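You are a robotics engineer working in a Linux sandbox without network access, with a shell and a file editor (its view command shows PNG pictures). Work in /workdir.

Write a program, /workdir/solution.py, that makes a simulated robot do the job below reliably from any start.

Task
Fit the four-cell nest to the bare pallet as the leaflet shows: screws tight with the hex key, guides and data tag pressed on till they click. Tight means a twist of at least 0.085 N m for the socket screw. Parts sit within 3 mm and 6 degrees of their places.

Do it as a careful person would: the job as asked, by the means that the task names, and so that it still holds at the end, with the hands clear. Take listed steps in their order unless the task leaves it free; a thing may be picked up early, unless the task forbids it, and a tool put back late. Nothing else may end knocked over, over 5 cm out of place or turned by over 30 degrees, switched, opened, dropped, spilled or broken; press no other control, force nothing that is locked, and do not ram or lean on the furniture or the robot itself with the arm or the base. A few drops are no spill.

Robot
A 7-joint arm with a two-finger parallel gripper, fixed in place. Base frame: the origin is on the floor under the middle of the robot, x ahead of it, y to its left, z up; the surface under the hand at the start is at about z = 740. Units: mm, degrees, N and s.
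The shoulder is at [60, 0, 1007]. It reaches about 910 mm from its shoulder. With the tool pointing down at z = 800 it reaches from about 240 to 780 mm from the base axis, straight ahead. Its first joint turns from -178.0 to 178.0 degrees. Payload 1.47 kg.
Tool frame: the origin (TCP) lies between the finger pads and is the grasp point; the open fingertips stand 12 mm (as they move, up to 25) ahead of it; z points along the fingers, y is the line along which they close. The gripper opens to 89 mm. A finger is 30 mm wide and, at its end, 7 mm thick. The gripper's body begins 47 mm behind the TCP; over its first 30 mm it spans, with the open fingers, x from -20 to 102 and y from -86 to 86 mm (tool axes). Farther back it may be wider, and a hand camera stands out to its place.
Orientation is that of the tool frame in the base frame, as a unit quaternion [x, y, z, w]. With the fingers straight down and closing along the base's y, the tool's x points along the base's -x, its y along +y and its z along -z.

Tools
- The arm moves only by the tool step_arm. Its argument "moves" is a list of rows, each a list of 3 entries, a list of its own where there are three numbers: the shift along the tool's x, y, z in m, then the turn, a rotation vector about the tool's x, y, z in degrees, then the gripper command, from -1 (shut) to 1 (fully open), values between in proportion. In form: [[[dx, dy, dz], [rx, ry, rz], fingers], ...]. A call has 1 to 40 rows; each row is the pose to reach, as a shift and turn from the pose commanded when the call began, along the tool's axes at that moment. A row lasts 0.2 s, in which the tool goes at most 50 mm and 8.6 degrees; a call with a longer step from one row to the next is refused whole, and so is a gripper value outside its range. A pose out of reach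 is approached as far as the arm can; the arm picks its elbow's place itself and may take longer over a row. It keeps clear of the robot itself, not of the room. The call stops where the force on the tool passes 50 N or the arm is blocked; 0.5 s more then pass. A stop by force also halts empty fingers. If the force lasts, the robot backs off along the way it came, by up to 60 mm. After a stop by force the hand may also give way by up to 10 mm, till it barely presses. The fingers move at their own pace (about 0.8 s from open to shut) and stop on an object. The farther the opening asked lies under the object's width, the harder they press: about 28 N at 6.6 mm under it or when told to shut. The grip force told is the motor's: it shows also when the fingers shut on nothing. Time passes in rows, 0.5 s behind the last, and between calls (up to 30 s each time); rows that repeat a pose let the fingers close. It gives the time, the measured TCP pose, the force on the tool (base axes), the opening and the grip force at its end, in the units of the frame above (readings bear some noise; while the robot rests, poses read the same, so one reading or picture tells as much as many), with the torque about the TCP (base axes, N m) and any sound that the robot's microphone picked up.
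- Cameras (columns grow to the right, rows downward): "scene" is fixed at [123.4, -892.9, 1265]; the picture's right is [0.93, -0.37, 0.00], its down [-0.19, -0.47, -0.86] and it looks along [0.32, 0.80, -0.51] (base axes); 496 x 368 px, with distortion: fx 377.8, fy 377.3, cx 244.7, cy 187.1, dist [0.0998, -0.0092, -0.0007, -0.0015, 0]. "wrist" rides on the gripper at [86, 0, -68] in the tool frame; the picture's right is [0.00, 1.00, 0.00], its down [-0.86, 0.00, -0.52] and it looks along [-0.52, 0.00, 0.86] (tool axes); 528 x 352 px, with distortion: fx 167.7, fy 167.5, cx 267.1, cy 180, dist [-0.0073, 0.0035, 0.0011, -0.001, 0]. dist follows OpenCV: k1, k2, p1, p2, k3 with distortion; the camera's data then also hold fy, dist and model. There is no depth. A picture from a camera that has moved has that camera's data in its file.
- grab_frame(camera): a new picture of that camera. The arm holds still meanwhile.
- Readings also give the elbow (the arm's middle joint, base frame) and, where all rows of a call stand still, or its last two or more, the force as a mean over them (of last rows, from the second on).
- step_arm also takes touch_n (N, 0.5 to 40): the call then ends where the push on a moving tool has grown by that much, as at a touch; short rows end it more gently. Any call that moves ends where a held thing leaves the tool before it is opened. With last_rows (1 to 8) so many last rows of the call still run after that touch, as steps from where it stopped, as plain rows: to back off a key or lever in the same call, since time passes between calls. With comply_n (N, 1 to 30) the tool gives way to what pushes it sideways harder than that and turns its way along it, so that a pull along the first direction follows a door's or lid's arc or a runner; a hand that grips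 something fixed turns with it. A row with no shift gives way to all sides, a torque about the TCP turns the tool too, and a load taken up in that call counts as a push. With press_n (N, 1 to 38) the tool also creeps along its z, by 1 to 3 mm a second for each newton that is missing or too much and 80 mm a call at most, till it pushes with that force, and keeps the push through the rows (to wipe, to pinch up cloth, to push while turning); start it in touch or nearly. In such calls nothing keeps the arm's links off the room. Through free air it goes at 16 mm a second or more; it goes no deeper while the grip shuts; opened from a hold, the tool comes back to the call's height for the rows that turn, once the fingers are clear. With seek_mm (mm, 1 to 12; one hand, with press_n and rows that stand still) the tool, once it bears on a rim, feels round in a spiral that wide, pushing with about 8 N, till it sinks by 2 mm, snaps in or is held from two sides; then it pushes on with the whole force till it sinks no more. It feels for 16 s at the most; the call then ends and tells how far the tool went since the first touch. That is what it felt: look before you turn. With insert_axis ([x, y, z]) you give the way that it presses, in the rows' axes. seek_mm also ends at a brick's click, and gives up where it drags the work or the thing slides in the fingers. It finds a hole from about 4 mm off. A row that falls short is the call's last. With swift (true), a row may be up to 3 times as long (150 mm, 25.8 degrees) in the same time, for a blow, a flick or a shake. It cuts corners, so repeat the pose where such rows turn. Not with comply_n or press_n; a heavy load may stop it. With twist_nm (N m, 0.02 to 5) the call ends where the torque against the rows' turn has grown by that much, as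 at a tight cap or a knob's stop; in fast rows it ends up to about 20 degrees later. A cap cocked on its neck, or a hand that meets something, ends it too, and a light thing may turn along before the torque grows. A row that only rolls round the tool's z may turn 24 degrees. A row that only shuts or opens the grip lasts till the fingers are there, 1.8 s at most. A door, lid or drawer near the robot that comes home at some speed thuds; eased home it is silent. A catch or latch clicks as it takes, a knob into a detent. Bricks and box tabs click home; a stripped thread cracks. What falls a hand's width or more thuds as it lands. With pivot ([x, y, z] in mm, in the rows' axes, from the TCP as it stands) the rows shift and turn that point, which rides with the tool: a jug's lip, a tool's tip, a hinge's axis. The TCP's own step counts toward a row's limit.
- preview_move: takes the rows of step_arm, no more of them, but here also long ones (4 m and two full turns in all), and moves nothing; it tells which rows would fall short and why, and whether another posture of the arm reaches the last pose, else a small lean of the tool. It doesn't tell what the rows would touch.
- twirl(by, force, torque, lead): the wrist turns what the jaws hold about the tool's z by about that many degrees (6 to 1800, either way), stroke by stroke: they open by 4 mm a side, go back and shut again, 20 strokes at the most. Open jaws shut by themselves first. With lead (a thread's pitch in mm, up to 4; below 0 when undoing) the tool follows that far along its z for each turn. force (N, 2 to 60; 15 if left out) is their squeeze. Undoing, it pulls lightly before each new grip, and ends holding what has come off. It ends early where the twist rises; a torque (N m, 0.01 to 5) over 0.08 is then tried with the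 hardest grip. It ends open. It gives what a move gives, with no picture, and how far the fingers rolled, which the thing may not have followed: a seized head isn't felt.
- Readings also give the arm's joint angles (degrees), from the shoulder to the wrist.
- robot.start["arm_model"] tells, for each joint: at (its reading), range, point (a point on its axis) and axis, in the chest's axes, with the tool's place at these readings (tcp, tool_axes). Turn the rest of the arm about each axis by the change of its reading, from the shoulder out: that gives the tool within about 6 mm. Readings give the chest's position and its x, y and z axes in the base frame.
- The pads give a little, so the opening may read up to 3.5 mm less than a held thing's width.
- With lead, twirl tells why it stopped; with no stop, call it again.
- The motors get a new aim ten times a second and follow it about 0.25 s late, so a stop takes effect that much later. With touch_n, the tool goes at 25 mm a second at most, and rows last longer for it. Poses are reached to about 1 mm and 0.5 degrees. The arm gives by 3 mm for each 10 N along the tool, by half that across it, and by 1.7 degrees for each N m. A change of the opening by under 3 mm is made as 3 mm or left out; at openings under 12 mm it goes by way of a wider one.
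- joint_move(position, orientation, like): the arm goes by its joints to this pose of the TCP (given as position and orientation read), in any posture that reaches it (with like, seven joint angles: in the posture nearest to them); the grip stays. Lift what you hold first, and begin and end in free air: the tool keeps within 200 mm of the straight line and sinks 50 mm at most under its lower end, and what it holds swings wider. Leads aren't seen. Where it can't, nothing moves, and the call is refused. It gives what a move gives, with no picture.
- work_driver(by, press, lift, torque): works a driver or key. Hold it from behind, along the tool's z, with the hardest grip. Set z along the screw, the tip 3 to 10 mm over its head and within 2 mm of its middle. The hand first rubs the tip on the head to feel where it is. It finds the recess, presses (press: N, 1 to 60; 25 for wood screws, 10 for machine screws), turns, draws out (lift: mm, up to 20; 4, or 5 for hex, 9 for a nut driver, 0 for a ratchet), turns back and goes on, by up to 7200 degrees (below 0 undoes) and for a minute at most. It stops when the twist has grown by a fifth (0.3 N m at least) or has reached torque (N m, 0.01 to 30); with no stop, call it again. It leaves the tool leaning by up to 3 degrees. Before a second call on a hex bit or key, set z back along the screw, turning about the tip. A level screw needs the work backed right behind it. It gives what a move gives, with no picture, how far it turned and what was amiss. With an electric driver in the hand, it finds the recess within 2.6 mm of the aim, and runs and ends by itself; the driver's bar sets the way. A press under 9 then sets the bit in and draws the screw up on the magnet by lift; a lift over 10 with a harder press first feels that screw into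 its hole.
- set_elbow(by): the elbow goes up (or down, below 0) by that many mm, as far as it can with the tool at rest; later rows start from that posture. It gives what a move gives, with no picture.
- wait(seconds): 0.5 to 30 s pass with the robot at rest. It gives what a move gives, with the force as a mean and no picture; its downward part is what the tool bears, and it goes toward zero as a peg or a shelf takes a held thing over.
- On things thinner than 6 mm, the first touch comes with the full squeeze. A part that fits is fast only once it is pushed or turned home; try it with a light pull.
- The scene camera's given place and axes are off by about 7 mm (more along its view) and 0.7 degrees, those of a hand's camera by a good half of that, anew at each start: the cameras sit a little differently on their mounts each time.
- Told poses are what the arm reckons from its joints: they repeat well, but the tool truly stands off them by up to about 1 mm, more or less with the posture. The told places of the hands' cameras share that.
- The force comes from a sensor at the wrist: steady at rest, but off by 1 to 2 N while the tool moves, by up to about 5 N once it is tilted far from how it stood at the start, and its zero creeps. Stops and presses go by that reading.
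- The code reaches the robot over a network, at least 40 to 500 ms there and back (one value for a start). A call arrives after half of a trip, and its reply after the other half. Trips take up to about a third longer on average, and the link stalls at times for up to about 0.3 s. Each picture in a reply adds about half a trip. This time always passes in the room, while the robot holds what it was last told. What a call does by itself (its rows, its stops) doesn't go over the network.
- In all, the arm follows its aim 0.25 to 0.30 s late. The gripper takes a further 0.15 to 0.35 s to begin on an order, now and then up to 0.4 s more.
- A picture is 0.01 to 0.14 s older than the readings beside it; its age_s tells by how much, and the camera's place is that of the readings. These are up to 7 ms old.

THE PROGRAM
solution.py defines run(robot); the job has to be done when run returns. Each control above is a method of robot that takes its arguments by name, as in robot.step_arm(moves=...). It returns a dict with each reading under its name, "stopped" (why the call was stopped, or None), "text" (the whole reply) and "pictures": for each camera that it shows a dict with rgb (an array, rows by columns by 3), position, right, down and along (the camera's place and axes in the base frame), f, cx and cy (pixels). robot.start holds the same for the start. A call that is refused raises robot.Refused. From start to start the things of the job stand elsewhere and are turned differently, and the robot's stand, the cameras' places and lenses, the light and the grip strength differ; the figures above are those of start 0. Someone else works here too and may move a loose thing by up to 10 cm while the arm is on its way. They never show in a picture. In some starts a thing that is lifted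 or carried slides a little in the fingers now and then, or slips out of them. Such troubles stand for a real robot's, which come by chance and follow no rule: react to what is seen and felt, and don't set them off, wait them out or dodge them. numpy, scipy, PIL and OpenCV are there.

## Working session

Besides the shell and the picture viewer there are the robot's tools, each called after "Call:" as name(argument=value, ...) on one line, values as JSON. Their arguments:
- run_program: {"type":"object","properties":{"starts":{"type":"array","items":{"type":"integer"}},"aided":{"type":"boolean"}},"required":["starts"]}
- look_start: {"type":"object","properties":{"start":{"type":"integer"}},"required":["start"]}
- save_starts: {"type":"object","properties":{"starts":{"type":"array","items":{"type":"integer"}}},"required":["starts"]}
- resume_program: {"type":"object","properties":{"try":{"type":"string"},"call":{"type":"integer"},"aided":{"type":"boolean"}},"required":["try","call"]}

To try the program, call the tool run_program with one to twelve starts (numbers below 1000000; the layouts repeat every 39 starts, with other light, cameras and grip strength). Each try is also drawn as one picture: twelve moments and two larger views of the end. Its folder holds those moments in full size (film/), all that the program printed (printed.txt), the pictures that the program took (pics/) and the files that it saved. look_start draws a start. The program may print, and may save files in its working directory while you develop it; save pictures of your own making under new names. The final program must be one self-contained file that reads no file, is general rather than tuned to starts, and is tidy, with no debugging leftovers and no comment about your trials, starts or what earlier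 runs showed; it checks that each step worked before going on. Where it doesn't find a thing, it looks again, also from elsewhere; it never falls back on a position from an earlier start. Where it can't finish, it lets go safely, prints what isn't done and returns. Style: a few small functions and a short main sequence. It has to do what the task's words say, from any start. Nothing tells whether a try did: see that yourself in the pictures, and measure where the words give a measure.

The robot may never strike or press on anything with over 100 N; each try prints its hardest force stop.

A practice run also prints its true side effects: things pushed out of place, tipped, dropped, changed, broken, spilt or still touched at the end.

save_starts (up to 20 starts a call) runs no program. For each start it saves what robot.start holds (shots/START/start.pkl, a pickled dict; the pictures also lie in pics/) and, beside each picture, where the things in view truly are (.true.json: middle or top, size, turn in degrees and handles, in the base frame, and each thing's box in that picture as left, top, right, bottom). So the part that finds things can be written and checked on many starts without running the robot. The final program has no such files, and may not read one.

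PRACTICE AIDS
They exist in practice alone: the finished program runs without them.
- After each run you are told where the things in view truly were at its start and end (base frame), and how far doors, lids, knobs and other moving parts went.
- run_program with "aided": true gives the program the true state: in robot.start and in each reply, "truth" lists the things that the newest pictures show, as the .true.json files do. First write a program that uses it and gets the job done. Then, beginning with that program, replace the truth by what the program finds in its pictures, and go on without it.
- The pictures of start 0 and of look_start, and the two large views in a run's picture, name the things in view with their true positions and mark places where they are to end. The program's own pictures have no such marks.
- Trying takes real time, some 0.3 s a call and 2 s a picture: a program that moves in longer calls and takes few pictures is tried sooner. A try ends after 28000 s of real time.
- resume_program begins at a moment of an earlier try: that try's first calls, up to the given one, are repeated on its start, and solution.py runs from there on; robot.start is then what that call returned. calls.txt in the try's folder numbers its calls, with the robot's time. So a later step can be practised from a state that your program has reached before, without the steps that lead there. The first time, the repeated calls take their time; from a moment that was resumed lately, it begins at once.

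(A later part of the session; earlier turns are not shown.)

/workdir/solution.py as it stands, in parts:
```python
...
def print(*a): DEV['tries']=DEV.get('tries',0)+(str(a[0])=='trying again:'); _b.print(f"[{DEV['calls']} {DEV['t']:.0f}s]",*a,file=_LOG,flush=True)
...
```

```bash
cd /workdir && cat src/a_geometry.py src/d_camera.py; sed -n 1,36p src/b_models.py; sed -n 72,165p src/b_models.py; cat build.sh
```

```text
"""Fit the four-cell nest to the bare pallet.

The hand camera is calibrated on the pallet's holes and finds the loose parts. Each part is
grasped so that one turn of the hand brings it to its place; where that is not possible it is
first laid down in a better pose. Lengths are in mm, angles in degrees, poses are 4 x 4 matrices
in the robot's base frame.
"""
import contextlib
import itertools
from dataclasses import dataclass

import cv2
import numpy as np
from scipy.optimize import least_squares
from scipy.spatial.transform import Rotation

X, Y, Z = np.eye(3)


class Trouble(Exception):
    """A step did not work; it may be tried again."""


class Stuck(Exception):
    """A step cannot be done."""


# ---------------------------------------------------------------- geometry

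def pose(place=(0, 0, 0), axes=None):
    T = np.eye(4)
    T[:3, 3] = place
    if axes is not None:
        T[:3, :3] = axes
    return T


def turn(rotvec):
    return pose(axes=Rotation.from_rotvec(rotvec, degrees=True).as_matrix())


def nudged(T, step):
    """T shifted by step[:3] and turned about its own origin by step[3:], in base axes."""
    return pose(T[:3, 3] + step[:3], turn(step[3:6])[:3, :3] @ T[:3, :3])


def raised(T, height):
    return pose((0, 0, height)) @ T


def set_upright(T, pivot):
    """T, which leans a little, turned about a point on its z axis so that this points up."""
    return nudged(T @ pose(pivot * Z), np.r_[0, 0, 0, np.degrees(np.cross(T[:3, 2], Z))]) @ pose(-pivot * Z)


def backed(tool, length):
    """The tool pose moved as nearly upwards as the fingers can slide along what is between them."""
    across = tool[..., :3, 1]
    moved = tool.copy()
    moved[..., :3, 3] += length * unit(Z - across * across[..., 2:])
    return moved


def apply(T, points):
    return np.asarray(points, float) @ T[:3, :3].T + T[:3, 3]


def inverse(T):
    return np.linalg.inv(T)


def unit(v):
    return v / np.linalg.norm(v, axis=-1, keepdims=True)


def distance(a, b):
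    return np.linalg.norm(np.subtract(a, b), axis=-1)


def heading(v):
    return np.degrees(np.arctan2(v[..., 1], v[..., 0]))


def angle_between(a, b):
    return np.degrees(np.arccos(np.clip(np.sum(a * b, axis=-1), -1, 1)))


def wrapped(angle):
    return (angle + 180) % 360 - 180


def rotation_between(A, B):
    """The rotation vector, in A's axes, that turns pose A's axes into pose B's."""
    return Rotation.from_matrix(A[:3, :3].T @ B[:3, :3]).as_rotvec(degrees=True)


def tool_axes(side, tilt=0.0):
    """Fingers down, the camera towards the heading `side`, leaning towards the camera by `tilt`."""
    return turn(Z * side) @ pose(axes=np.diag([1.0, -1.0, -1.0])) @ turn(-Y * tilt)


@dataclass
class Boxes:
    """Oriented boxes: poses (..., n, 4, 4) and half sizes (n, 3)."""
    poses: np.ndarray
    halves: np.ndarray

    @staticmethod
    def of(*extents):
        """From (x0, x1, y0, y1, z0, z1) extents."""
        limits = np.array(extents, float).reshape(-1, 3, 2)
        poses = np.array([pose(middle) for middle in limits.mean(2)]).reshape(-1, 4, 4)
        return Boxes(poses, np.abs(limits[..., 1] - limits[..., 0]) / 2)

    def __add__(self, other):
        return Boxes(np.concatenate([self.poses, other.poses]), np.concatenate([self.halves, other.halves]))

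    def at(self, T):
        return Boxes(T[..., None, :, :] @ self.poses, self.halves)

    def grown(self, by):
        return Boxes(self.poses, self.halves + by)

    def above(self, height):
        """Those of the boxes that stand higher."""
        higher = self.poses[:, 2, 3] + np.sum(np.abs(self.poses[:, 2, :3]) * self.halves, 1) > height
        return Boxes(self.poses[higher], self.halves[higher])

    def gap(self, fixed, enough=30.0):
        """Clearance to the fixed boxes, by separating axes, for each leading index of the poses."""
        lead, count = self.poses.shape[:-3], len(self.halves)
        if len(self.poses) > 150 and lead:
            return np.concatenate([Boxes(self.poses[i:i + 150], self.halves).gap(fixed, enough)
                                   for i in range(0, len(self.poses), 150)])
        poses = self.poses.reshape(-1, 4, 4)
        halves = np.tile(self.halves, (len(poses) // count, 1))
        offsets = np.einsum('abj,bjk->abk', poses[:, None, :3, 3] - fixed.poses[:, :3, 3], fixed.poses[:, :3, :3])
        outside = np.linalg.norm(np.maximum(np.abs(offsets) - fixed.halves, 0), axis=2)
        a, b = np.nonzero(outside - np.linalg.norm(halves, axis=1)[:, None] < enough)
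        R = fixed.poses[b, :3, :3].transpose(0, 2, 1) @ poses[a, :3, :3]
        t, ha, hb, Q = offsets[a, b], halves[a], fixed.halves[b], np.abs(R)
        gaps = np.maximum((np.abs(t) - hb - np.einsum('nij,nj->ni', Q, ha)).max(1),
                          (np.abs(np.einsum('ni,nij->nj', t, R)) - ha - np.einsum('ni,nij->nj', hb, Q)).max(1))
        for i, j in itertools.product(range(3), repeat=2):
            k, l, m, n = (i + 1) % 3, (i + 2) % 3, (j + 1) % 3, (j + 2) % 3
            apart = (np.abs(t[:, l] * R[:, k, j] - t[:, k] * R[:, l, j]) - hb[:, k] * Q[:, l, j]
                     - hb[:, l] * Q[:, k, j] - ha[:, m] * Q[:, i, n] - ha[:, n] * Q[:, i, m])
            norm = np.sqrt(np.maximum(1 - R[:, i, j] ** 2, 1e-9))
            gaps = np.where(norm > 0.05, np.maximum(gaps, apart / norm), gaps)
        least = np.full(len(poses) // count, enough)
        np.minimum.at(least, a // count, gaps)
        return least.reshape(lead)

    def top(self, points):
        """The height of the highest box under or over each point."""
        heights = np.full(points.shape[:-1], -np.inf)
        for T, half in zip(self.poses, self.halves):
            start, way = (points[..., :2] - T[:2, 3]) @ T[:2, :3], np.where(np.abs(T[2, :3]) < 1e-9, 1e-9, T[2, :3])
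            middle, reach = -start / way, half / np.abs(way)
            enter, leave = (middle - reach).max(-1), (middle + reach).min(-1)
            heights = np.where(enter < leave, np.maximum(heights, T[2, 3] + leave), heights)
        return heights

    def ray_hits(self, eye, ends):
        """For each ray from eye to an end: the fraction of its length at which it meets a box."""
        start = np.einsum('bj,bjk->bk', eye - self.poses[:, :3, 3], self.poses[:, :3, :3])
        way = np.einsum('nj,bjk->nbk', ends - eye, self.poses[:, :3, :3])
        way = np.where(np.abs(way) < 1e-9, 1e-9, way)
        one, other = (-self.halves - start) / way, (self.halves - start) / way
        enter, leave = np.minimum(one, other).max(2), np.maximum(one, other).min(2)
        return np.where((enter < leave) & (enter > 0), enter, np.inf).min(1, initial=np.inf)


# ---------------------------------------------------------------- pictures

class View:
    """One picture of the hand camera, with the place that it was taken from."""

    def __init__(self, picture, opening, read_tool):
        self.rgb = picture['rgb'].astype(np.float32)
        self.smooth = cv2.GaussianBlur(self.rgb, (0, 0), 0.55)
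        axes = np.array([picture['right'], picture['down'], picture['along']]).T
        self.told = self.camera = pose(picture['position'], Rotation.from_matrix(axes).as_matrix())
        self.focal = np.array([picture['f'], picture.get('fy', picture['f'])])
        self.centre = np.array([picture['cx'], picture['cy']])
        self.distortion = np.array(picture.get('dist', np.zeros(5)), float)
        self.opening, self.read_tool = opening, read_tool
        self.tool = self.hand = None
        self.images = {}

    def locate(self, mount, correction):
        """Take the told mount of the camera and the correction to it into account."""
        self.camera = self.told @ correction
        self.tool = self.told @ inverse(mount)
        self.hand = (finger_boxes(self.opening) + PALM).grown(1.5).at(self.tool)
        return self

    @property
    def eye(self):
        return self.camera[:3, 3]

    def project(self, points, camera=None):
        camera = self.camera if camera is None else camera
        local = (points - camera[:3, 3]) @ camera[:3, :3]
        x, y = np.moveaxis(np.clip(local[..., :2] / np.maximum(local[..., 2:], 1e-3), -3, 3), -1, 0)
        k1, k2, p1, p2, k3 = self.distortion
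        r = x * x + y * y
        gain = 1 + r * (k1 + r * (k2 + r * k3))
        bent = [x * gain + 2 * p1 * x * y + p2 * (r + 2 * x * x), y * gain + p1 * (r + 2 * y * y) + 2 * p2 * x * y]
        return np.stack(bent, -1) * self.focal + self.centre

    def rays(self, pixels):
        K = np.array([[self.focal[0], 0, self.centre[0]], [0, self.focal[1], self.centre[1]], [0, 0, 1]])
        flat = cv2.undistortPoints(np.reshape(pixels, (-1, 1, 2)).astype(float), K, self.distortion)[:, 0]
        return unit(np.c_[flat, np.ones(len(flat))]) @ self.camera[:3, :3].T

    def on_level(self, pixels, height):
        rays = self.rays(pixels)
        return self.eye + rays * ((height - self.eye[2]) / np.minimum(rays[:, 2], -1e-3))[:, None]

    def shows(self, points, obstacles=None):
        """Which points are inside the picture, and hidden by neither the hand nor the obstacles."""
        pixels = self.project(points)
        inside = (pixels > 2).all(1) & (pixels < np.array(self.rgb.shape[1::-1]) - 3).all(1)
        blockers = self.hand if obstacles is None else self.hand + obstacles
        return inside & (blockers.ray_hits(self.eye, points) > 0.995)

    def image(self, mix):
        """A weighted sum of the colour channels."""
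        if mix not in self.images:
            self.images[mix] = self.smooth @ np.float32(mix)
        return self.images[mix]

    def mask(self, colour):
        """Where the picture has the colour. Black and beige are judged against the rest of the picture."""
        if colour not in self.images:
            grey = self.image(GREY)
            if colour == BLACK:
                found = grey < 0.55 * cv2.morphologyEx(grey, cv2.MORPH_CLOSE, np.ones((21, 21)))
            elif colour == BEIGE:
                warmth = np.log(self.smooth + 8) @ (1, 0, -1)
                found = (np.abs(warmth - np.median(warmth) - 0.23) < 0.12) & (grey > 70)
            else:
                hue, strength, light = cv2.split(cv2.cvtColor(self.smooth / 255, cv2.COLOR_RGB2HSV))
                found = ((hue / 2 - colour[0]) % 180 < colour[1] - colour[0] + 1) & (strength > 0.4) & (light > 0.15)
            self.images[colour] = np.pad(np.float32(found[1:-1, 1:-1]), 1)
        return self.images[colour]


GREY = (1 / 3, 1 / 3, 1 / 3)


def sample(image, pixels, method=cv2.INTER_LINEAR):
    """The image's values at a two-dimensional array of pixel positions."""
    return cv2.remap(image, pixels.astype(np.float32), None, method, borderMode=cv2.BORDER_REPLICATE)


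def measure_dot(view, frame, dot, search):
    """The pixel at the middle of a dark hole that is expected at dot = (x, y, z, radius), or None."""
    radius, cell = dot[3], 0.4
    ticks = np.arange(-(search + radius + 4), search + radius + 4, cell)
    grid = np.stack([*np.meshgrid(ticks, ticks), np.zeros((len(ticks),) * 2)], -1)
    patch = sample(view.image(GREY), view.project(apply(frame, grid + dot[:3])), cv2.INTER_CUBIC)
    smooth = cv2.GaussianBlur(patch, (0, 0), radius / 2 / cell)
    middle = grid.reshape(-1, 3)[np.where(distance(grid, 0) < search, smooth, np.inf).argmin()]
    for _ in range(3):
        r = distance(grid, middle)
        ring = (r > radius + 2.5) & (r < radius + 4)
        terms = grid + Z
        darkness = 1 - patch / np.maximum(terms @ np.linalg.lstsq(terms[ring], patch[ring], rcond=None)[0], 1)
        depth = np.percentile(darkness[r < radius], 80)
        if depth < 0.25 or darkness[ring].std() > 0.12 * depth:
            return None
        weight = np.clip((darkness / depth - 0.15) / 0.6, 0, 1) * (r < radius + 2.5)
        middle = np.tensordot(weight, grid, 2) / weight.sum()
    if abs(np.sqrt(weight.sum() / np.pi) * cell - radius) > 1.0:
        return None
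    return view.project(apply(frame, dot[:3] + middle))


def measure_dots(view, frame, dots, search=3.0, obstacles=None):
    """The holes of a pattern that the view shows: their places in the frame, and their pixels."""
    shown = view.shows(apply(frame, dots[:, :3] + Z), obstacles)
    pairs = [(dot[:3], measure_dot(view, frame, dot, search)) for dot in dots[shown]]
    pairs = [pair for pair in pairs if pair[1] is not None]
    return np.reshape([p[0] for p in pairs], (-1, 3)), np.reshape([p[1] for p in pairs], (-1, 2))


def dark_spots(view, height):
    """Places on a level where the picture has a small dark spot on a lighter ground."""
    grey = view.image(GREY)
    ground = cv2.morphologyEx(grey, cv2.MORPH_CLOSE, cv2.getStructuringElement(cv2.MORPH_ELLIPSE, (13, 13)))
    _, _, stats, middles = cv2.connectedComponentsWithStats(((grey < 0.7 * ground) & (ground > 70)).astype(np.uint8))
    middles = middles[1:][stats[1:, 2:4].max(1) < 16]
    if not len(middles):
        return np.zeros((0, 3))
    places = view.on_level(middles, height)
    return places[distance(places, view.eye) < 700]


def aligned(view, frame, dots, reach=25.0):
    """The frame, shifted so that as many of its holes as possible fall on the view's dark spots."""
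    places = apply(frame, dots[:, :3])
    shifts = (dark_spots(view, places[0, 2])[:, None] - places).reshape(-1, 3)
    shifts = shifts[distance(shifts, 0) < reach]
    agree = distance(shifts[:, None], shifts) < 3.5
    if agree.sum(1).max(initial=0) < 3:
        return frame
    return pose(shifts[agree[agree.sum(1).argmax()]].mean(0)) @ frame


def find_pattern(spots, dots, height, spare, tolerance=4.0, towards=None):
    """The level frame, at that height and about that heading, that lays the pattern on the spots with few holes to spare."""
    model, found = dots[:, 0] + 1j * dots[:, 1], spots[:, 0] + 1j * spots[:, 1]
    best, best_cost = None, np.inf
    pairs = sorted(itertools.combinations(range(len(model)), 2), key=lambda p: -abs(model[p[0]] - model[p[1]]))
    for i, j in pairs[:10]:
        spans = found[None] - found[:, None]
        spins = spans / (model[j] - model[i])
        facing = towards is None or np.abs(wrapped(np.angle(spins, deg=True) - towards)) < 20
        a, b = np.nonzero((np.abs(np.abs(spins) - 1) < 0.04) & facing)
        for guess in found[a, None] + spins[a, b, None] * (model - model[i]):
            misses = np.abs(guess[:, None] - found)
            near = misses.min(1) < tolerance
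            cost = np.minimum(misses.min(1), tolerance).sum() + tolerance * (~near).sum()
            if (~near).sum() <= spare and cost < best_cost:
                best, best_cost = (model[near], found[misses.argmin(1)[near]]), cost
    if best is None:
        return None
    spin = np.angle(np.vdot(best[0] - best[0].mean(), best[1] - best[1].mean()))
    origin = best[1].mean() - np.exp(1j * spin) * best[0].mean()
    return pose((origin.real, origin.imag, height)) @ turn(Z * np.degrees(spin))


# ---------------------------------------------------------------- the hand

FULL_OPENING = 88.9
PAD_HALF_WIDTH = 15.2
HAND_CAMERA = np.array([86.0, 0, -68])


def fingertip(opening):
    """How far the fingertips stand ahead of the TCP; they swing on 55 mm links."""
    return np.sqrt(55.0 ** 2 - (opening / 2 - 9) ** 2) - 29.9


def finger_boxes(narrow, wide=None):
    """The room that the fingers take while they move between two openings."""
    wide = narrow if wide is None else wide
    tip = max(fingertip(narrow), fingertip(wide))
    back = min(fingertip(narrow), fingertip(wide))
    extents = []
    for s in (-1, 1):
        extents += [(-PAD_HALF_WIDTH, PAD_HALF_WIDTH, s * narrow / 2, s * (wide / 2 + 7), back - 40, tip),
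                    (-11, 11, s * narrow / 2, s * (wide / 2 + 13), back - 40, tip - 8),
                    (-15, 15, s * narrow / 2, s * (wide / 2 + 22), back - 55, tip - 38),
                    (-9, 9, s * 20, s * min(wide / 2 + 54, 88), -100, tip - 51)]
    return Boxes.of(*extents)


PALM = Boxes.of((-23, 23, -52, 52, -75, -46), (-31, 31, -52, 52, -115, -75))
HAND_BODY = (PALM + Boxes.of((-39, 39, -52, 52, -150, -115), (-50, 50, -50, 50, -290, -150),
                             (-57, -30, -22, 22, -118, -79))
             + Boxes.of((-13, 13, -20, 20, -13, 13), (-70, 0, -8, 8, -7, 7)).at(pose((89, 0, -80)) @ turn(-Y * 31)))


def hand_boxes(narrow, wide=None):
    return finger_boxes(narrow, wide) + HAND_BODY


# ---------------------------------------------------------------- the parts

def block(*profile):
    """The corners of a body with the given (half length, half width, z) sections."""
    return np.array([(s * x, t * y, z) for x, y, z in profile for s in (-1, 1) for t in (-1, 1)], float)


def rounded(half, radius, z):
    """Points on a box with rounded edges, whose middle is at the height z."""
    ways = unit(np.array(list(itertools.product((0.0, 1.0), repeat=3))[1:]))
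    return np.vstack([(np.subtract(half, radius) + radius * ways) * signs for signs in itertools.product((-1, 1), repeat=3)]) + z * Z


def turned(*profile):
    """Points on a round body with the given (radius, z) corners."""
    angles = np.radians(np.arange(0, 360, 15))
    return np.array([(r * np.cos(a), r * np.sin(a), z) for r, z in profile for a in angles])


@dataclass(eq=False)
class Kind:
    """A kind of part. Its frame has the origin in the middle, and z up when it is fitted."""
    name: str
    solids: list            # convex pieces
    shown: int              # so many of the pieces have the kind's colour
    colour: object          # a range of hues, BLACK or BEIGE
    mix: tuple              # weights of red, green and blue that make it stand out
    rests: list             # turns that lay it down stably
    seat: float             # the middle's height over the face that it is fitted on
    is_round: bool = True

    def __post_init__(self):
        self.points = np.vstack(self.solids)
        self.boxes = Boxes.of(*[np.c_[s.min(0), s.max(0)].ravel() for s in self.solids])
        self.size = np.ptp(self.points, axis=0).max()

    def laid(self, turns):
        """Its poses on a level at height zero, for the given turns."""
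        return [raised(T, -apply(T, self.points)[:, 2].min()) for T in map(turn, turns)]


BLACK, BEIGE = 'black', 'beige'
UPRIGHT, LYING, ON_END, INVERTED = 0 * X, 90 * X, 90 * Y, 180 * X
RAIL = Kind('rail', [block((122, 14, -11), (122, 14, 11))], 1, BEIGE, (3.5, 0, -3.5), [UPRIGHT, LYING], 11, False)
GUIDE = Kind('side guide', [block((32, 9, -20), (32, 9, 16), (28.3, 5.3, 20))], 1, (97, 112), (-1, 0, 1), [UPRIGHT, LYING, ON_END], 20, False)
TAG = Kind('data tag', [turned((15.5, -8), (16, -7), (16, 6.5), (14.5, 8))], 1, (11, 22), (1, 0, -1), [UPRIGHT, LYING], 8)
PEG = Kind('coding peg', [turned((10, -7), (10, 15), (7.3, 19)), turned((4, -19), (4, -7))], 1, (23, 33), (0, 1, -1),
           [UPRIGHT, LYING, INVERTED], 7)
POST = Kind('stop post', [turned((7.3, -5.5), (8, -4.5), (8, 11.3), (5.7, 16)), turned((4, -16), (4, -6))], 1, (34, 52), (0, 1, -1),
            [UPRIGHT, LYING, INVERTED], 4)
SCREW = Kind('screw', [turned((5, 11), (5, 17)), turned((2.4, -17), (3, -16), (3, 11))], 2, BLACK, (-0.3, -0.4, -0.3),
             [85.5 * X, INVERTED], -11)
KEY = Kind('hex key', [rounded((36, 9, 11), 4.5, 41), turned((2.0, -52), (2.6, -51), (2.6, 30))], 1, (166, 184), (1, -1, 0),
           [86 * X, 68 * Y, INVERTED], 52, False)
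KEY_SHAFT = Kind('shaft', KEY.solids[1:], 1, BLACK, SCREW.mix, [], 52)
KEY_TIP = (0, 0, -52)
KEY_HANDLE, SHAFT_END = Boxes.of((-36, 36, -9, 9, 32, 52)), Boxes.of((-3, 3, -3, 3, -52, 10))
RAIL_DOTS = np.array([(s * x, 0, 11, r) for s in (-1, 1) for x, r in ((108, 3.3), (71, 4), (30, 4))], float)
FACE_DOTS = {RAIL: RAIL_DOTS[:, :3], GUIDE: np.array([(-18, 0, -20), (18, 0, -20)]), TAG: np.array([(0, 0, -8)])}


@dataclass(eq=False)
class Part:
    kind: Kind
    pose: np.ndarray
    match: float = 1.0      # how well the pictures agree with it, from 0 to 1

    @property
    def place(self):
        return self.pose[:3, 3]

    def boxes(self):
        return self.kind.boxes.at(self.pose)

    def is_apart_from(self, others):
        return all(self.boxes().gap(other.boxes()) > -4 for other in others)

    def is_upright_rail(self):
        return self.kind is RAIL and self.pose[2, 2] > 0.8

    def is_standing_key(self):
        return self.kind is KEY and self.pose[2, 2] > 0.95

    def depth_in_hole(self, supports):
        depth = supports.top(self.place[None])[0] - apply(self.pose, self.kind.points)[:, 2].min()
        return depth if depth > 5 and self.pose[2, 2] > 0.85 else 0

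    def pivot(self, supports):
        """Where on its axis it leans about when it stands in a hole."""
        return self.kind.points[:, 2].min() + self.depth_in_hole(supports) / 2


#!/bin/bash
# build.sh [exp file]  -> dev build ; build.sh final -> clean build
cd /workdir
if [ "$1" = final ]; then cat src/[a-z]_*.py > solution.py
else cat src/[a-z]_*.py dev_hooks.py $@ > solution.py; fi
python3 -m py_compile solution.py && wc -l solution.py
```

```bash
cd /workdir && ./build.sh final && python3 - <<'E'
import re,ast,collections
s=open('solution.py').read()
t=ast.parse(s)
names=collections.Counter(re.findall(r'[A-Za-z_]\w*',s))
defs=set()
for n in ast.walk(t):
    if isinstance(n,(ast.FunctionDef,ast.ClassDef)): defs.add(n.name)
    if isinstance(n,ast.Name) and isinstance(n.ctx,ast.Store): defs.add(n.id)
    if isinstance(n,ast.Attribute) and isinstance(n.ctx,ast.Store): defs.add(n.attr)
    if isinstance(n,ast.arg): defs.add(n.arg)
print('once:',[d for d in defs if names[d]==1])
# unused locals
for f in ast.walk(t):
    if isinstance(f,ast.FunctionDef):
        st={n.id for n in ast.walk(f) if isinstance(n,ast.Name) and isinstance(n.ctx,ast.Store)}|{a.arg for a in f.args.args}
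        ld={n.id for n in ast.walk(f) if isinstance(n,ast.Name) and isinstance(n.ctx,ast.Load)}
        u=st-ld-{'_','self'}
        if u: print(f.name,u)
        if f.end_lineno-f.lineno>28: print('long',f.name,f.end_lineno-f.lineno)
L=[(i+1,len(l)) for i,l in enumerate(s.split('\n')) if len(l)>120]
print(len(L))
E
awk 'length>120 {print FILENAME":"FNR": "$0}' src/*.py
```

```text
2300 solution.py
once: ['__post_init__', '__add__']
attitudes {'obstacles'}
long plan_move 35
long plan_push 33
39
src/b_models.py:82:     return np.vstack([(np.subtract(half, radius) + radius * ways) * signs for signs in itertools.product((-1, 1), repeat=3)]) + z * Z
src/b_models.py:116: GUIDE = Kind('side guide', [block((32, 9, -20), (32, 9, 16), (28.3, 5.3, 20))], 1, (97, 112), (-1, 0, 1), [UPRIGHT, LYING, ON_END], 20, False)
src/b_models.py:117: TAG = Kind('data tag', [turned((15.5, -8), (16, -7), (16, 6.5), (14.5, 8))], 1, (11, 22), (1, 0, -1), [UPRIGHT, LYING], 8)
src/b_models.py:120: POST = Kind('stop post', [turned((7.3, -5.5), (8, -4.5), (8, 11.3), (5.7, 16)), turned((4, -16), (4, -6))], 1, (34, 52), (0, 1, -1),
src/b_models.py:124: KEY = Kind('hex key', [rounded((36, 9, 11), 4.5, 41), turned((2.0, -52), (2.6, -51), (2.6, 30))], 1, (166, 184), (1, -1, 0),
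src/c_kinematics.py:58:         strain = np.maximum(0, 1 - room / 20) + np.maximum(0, (stretch - 590) / 40) + np.maximum(0, 1 - np.abs(q[:, 5]) / 15)
src/d_camera.py:140:     """The level frame, at that height and about that heading, that lays the pattern on the spots with few holes to spare."""
src/e_finding.py:124:         T = next((pose((*T[:2, 3], hole[2] + kind.seat)) for hole in site.holes if distance(hole[:2], T[:2, 3]) < 2.5), T)
src/e_finding.py:179:     laid = [[turn(Z * yaw) @ rest for yaw in ([0] if kind.is_round and abs(rest[2, 2]) > 0.9 else yaws)] for rest in kind.laid(kind.rests)]
src/e_finding.py:197:             covered = cv2.convexHull(np.int32(apply(inverse(pose(ground[0, 0]) @ frame) @ part.pose, kind.points)[:, :2] / CELL))
src/e_finding.py:250:             if all(T[:3, 2] @ other[:3, 2] < 0.9 or not kind.is_round and abs(T[:3, 0] @ other[:3, 0]) < 0.85 for other in guesses):
src/e_finding.py:253:         parts += [right_way_up(grounded(Part(kind, part.pose, part.match - 0.1), site), near, site.blockers) for part in fits]
src/e_finding.py:260:     guesses = [pose(hole + Z * (SCREW_RISE + SCREW.seat)) for hole in site.holes[dark] if distance(ground, hole).min() < 5]
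src/e_finding.py:261:     fits = [fit_outline(SCREW, T, best_views(views, SCREW, T, site.blockers), site.blockers, FIXED, (2,)) for T in guesses]
src/e_finding.py:267:     parts = find_resting(kind, count, views, ground, site) + (find_sunk_screws(views, ground, site) if kind is SCREW else [])
src/f_arm.py:38:         self.clicks += any(line.startswith('heard') and ('snap' in line or 'click' in line) for line in reply['text'].split('\n'))
src/f_arm.py:136:             return (self.clearance(q, obstacles) >= np.minimum(16, (margins + np.maximum(0, away - 40) / 10).min(1))).all()
src/g_station.py:12:                  ((500, -200), (300, -220), (100, -220), (-100, -220), (-300, -220), (-500, -200), (-500, 0), (-500, 200),
src/g_station.py:36:         beyond = Boxes.of((-900, -680, -400, 800, -30, 800), (655, 1500, -260, 800, -30, 110), (-900, 900, 560, 800, -30, 800))
src/g_station.py:94:         ways = np.array([apply(turn(Z * side) @ turn(Y * slant), Z) for side in range(0, 360, 30) for slant in (15, 32, 48)])
src/h_planning.py:40:     return [Holds(length * abs(np.sin(angle)) + thickness * np.cos(angle), turn(X * np.degrees(angle)), (0, 0, 0), (0, 0),
src/h_planning.py:41:                   (0, 5, 9), depths, extra=7.0, firm=False) for angle in np.radians([*range(-75, -10, 15), *range(15, 91, 15)])]
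src/h_planning.py:54:     POST: [Holds(16, ACROSS, (0, 0, 3), (0, 8), (0, 5, 8, 10, 12), (0, 3, 4.5, 6, 9, 12))] + slanting_holds(32, 14, (3, 5)),
src/h_planning.py:64:          + [Holds(5.5, axes, (0, 0, -22), (0, 10), (0,), (2, 8), 0.4, 4.0, False, KEY_HANDLE) for axes in (ACROSS, LENGTHWISE)]}
src/h_planning.py:213:     return [(top - 7, 0)] if part.pose[2, 2] < -0.85 else [(bottom + 1.2, 0)] + [(ledge + 1.2, 0.5)] * int(ledge > bottom + 2)
src/h_planning.py:217:     """Tool poses with a fingertip behind the part or on a screw's shank, their costs, and how far they keep the part."""
src/h_planning.py:237:             starts += [(pose(shift + (level - up.min()) * Z) @ T, cost + 8 / (2 + margin), 30 + 24 * margin) for level, cost in levels]
src/h_planning.py:248:     worths = [push_worth(model, part, way, scene, earlier) - 6 * sum(way @ other > 0.95 for other in in_vain) for way, _ in ways]
src/h_planning.py:255:             turns = [tool_axes(side, tilt) @ turn(X * roll) for side in [*sides, *heading(way) + np.arange(0, 360, 90) * on_shank]
src/h_planning.py:265:                 free = hand.at(paths.reshape(-1, 4, 4)).gap(obstacles.grown([1, 1, 0]), 1.0).reshape(paths.shape[:2]) > 0
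src/h_planning.py:266:                 worth = np.where(np.logical_and.accumulate(free, 1) & (PUSH_LENGTHS <= keeps[good, None]), worths[k], -np.inf)
src/h_planning.py:273:                     limit, best = costs[i], Push(costs[i], part.place, way, opening, tools[i], ends[i], joints[i], on_shank)
src/i_stock.py:40:         return Site(self.supports(), self.blockers(without), holes, [part for part in self.loose + self.fitted if part is not without])
src/i_stock.py:98:             fits = [fit_outline(KEY, part.pose @ turn(Z * spin), views, blockers, in_hole) for spin in range(-75, 76, 25)]
src/j_handling.py:75:         """The sideways shift that draws the held part out from under the leaflet's end, or None where none is needed."""
src/j_handling.py:165:         if abs(apply(arm.load.pose, KEY_TIP)[0]) > 40 and fit_outline(KEY, T, [view], blockers, FIXED, (1.5,)).match > 0.37:
src/k_job.py:145:         return plan_move(self.arm.model, part.kind, (alike(part.kind, part.pose), 0), goals, self.scene(part, *without), **options)
src/k_job.py:282:         return [Slot(KEY, self.rack @ pose((x, y, 0)) @ KEY_STAND, 14, play=12) for x, y, _, radius in RACK_DOTS if radius < 3.5]
src/k_job.py:344:             stopped = arm.rub([arm.aim @ turn(Z * roll) for roll in STROKE], KEY_PRESS, twist_nm=TIGHT, pivot=tip.tolist())
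```

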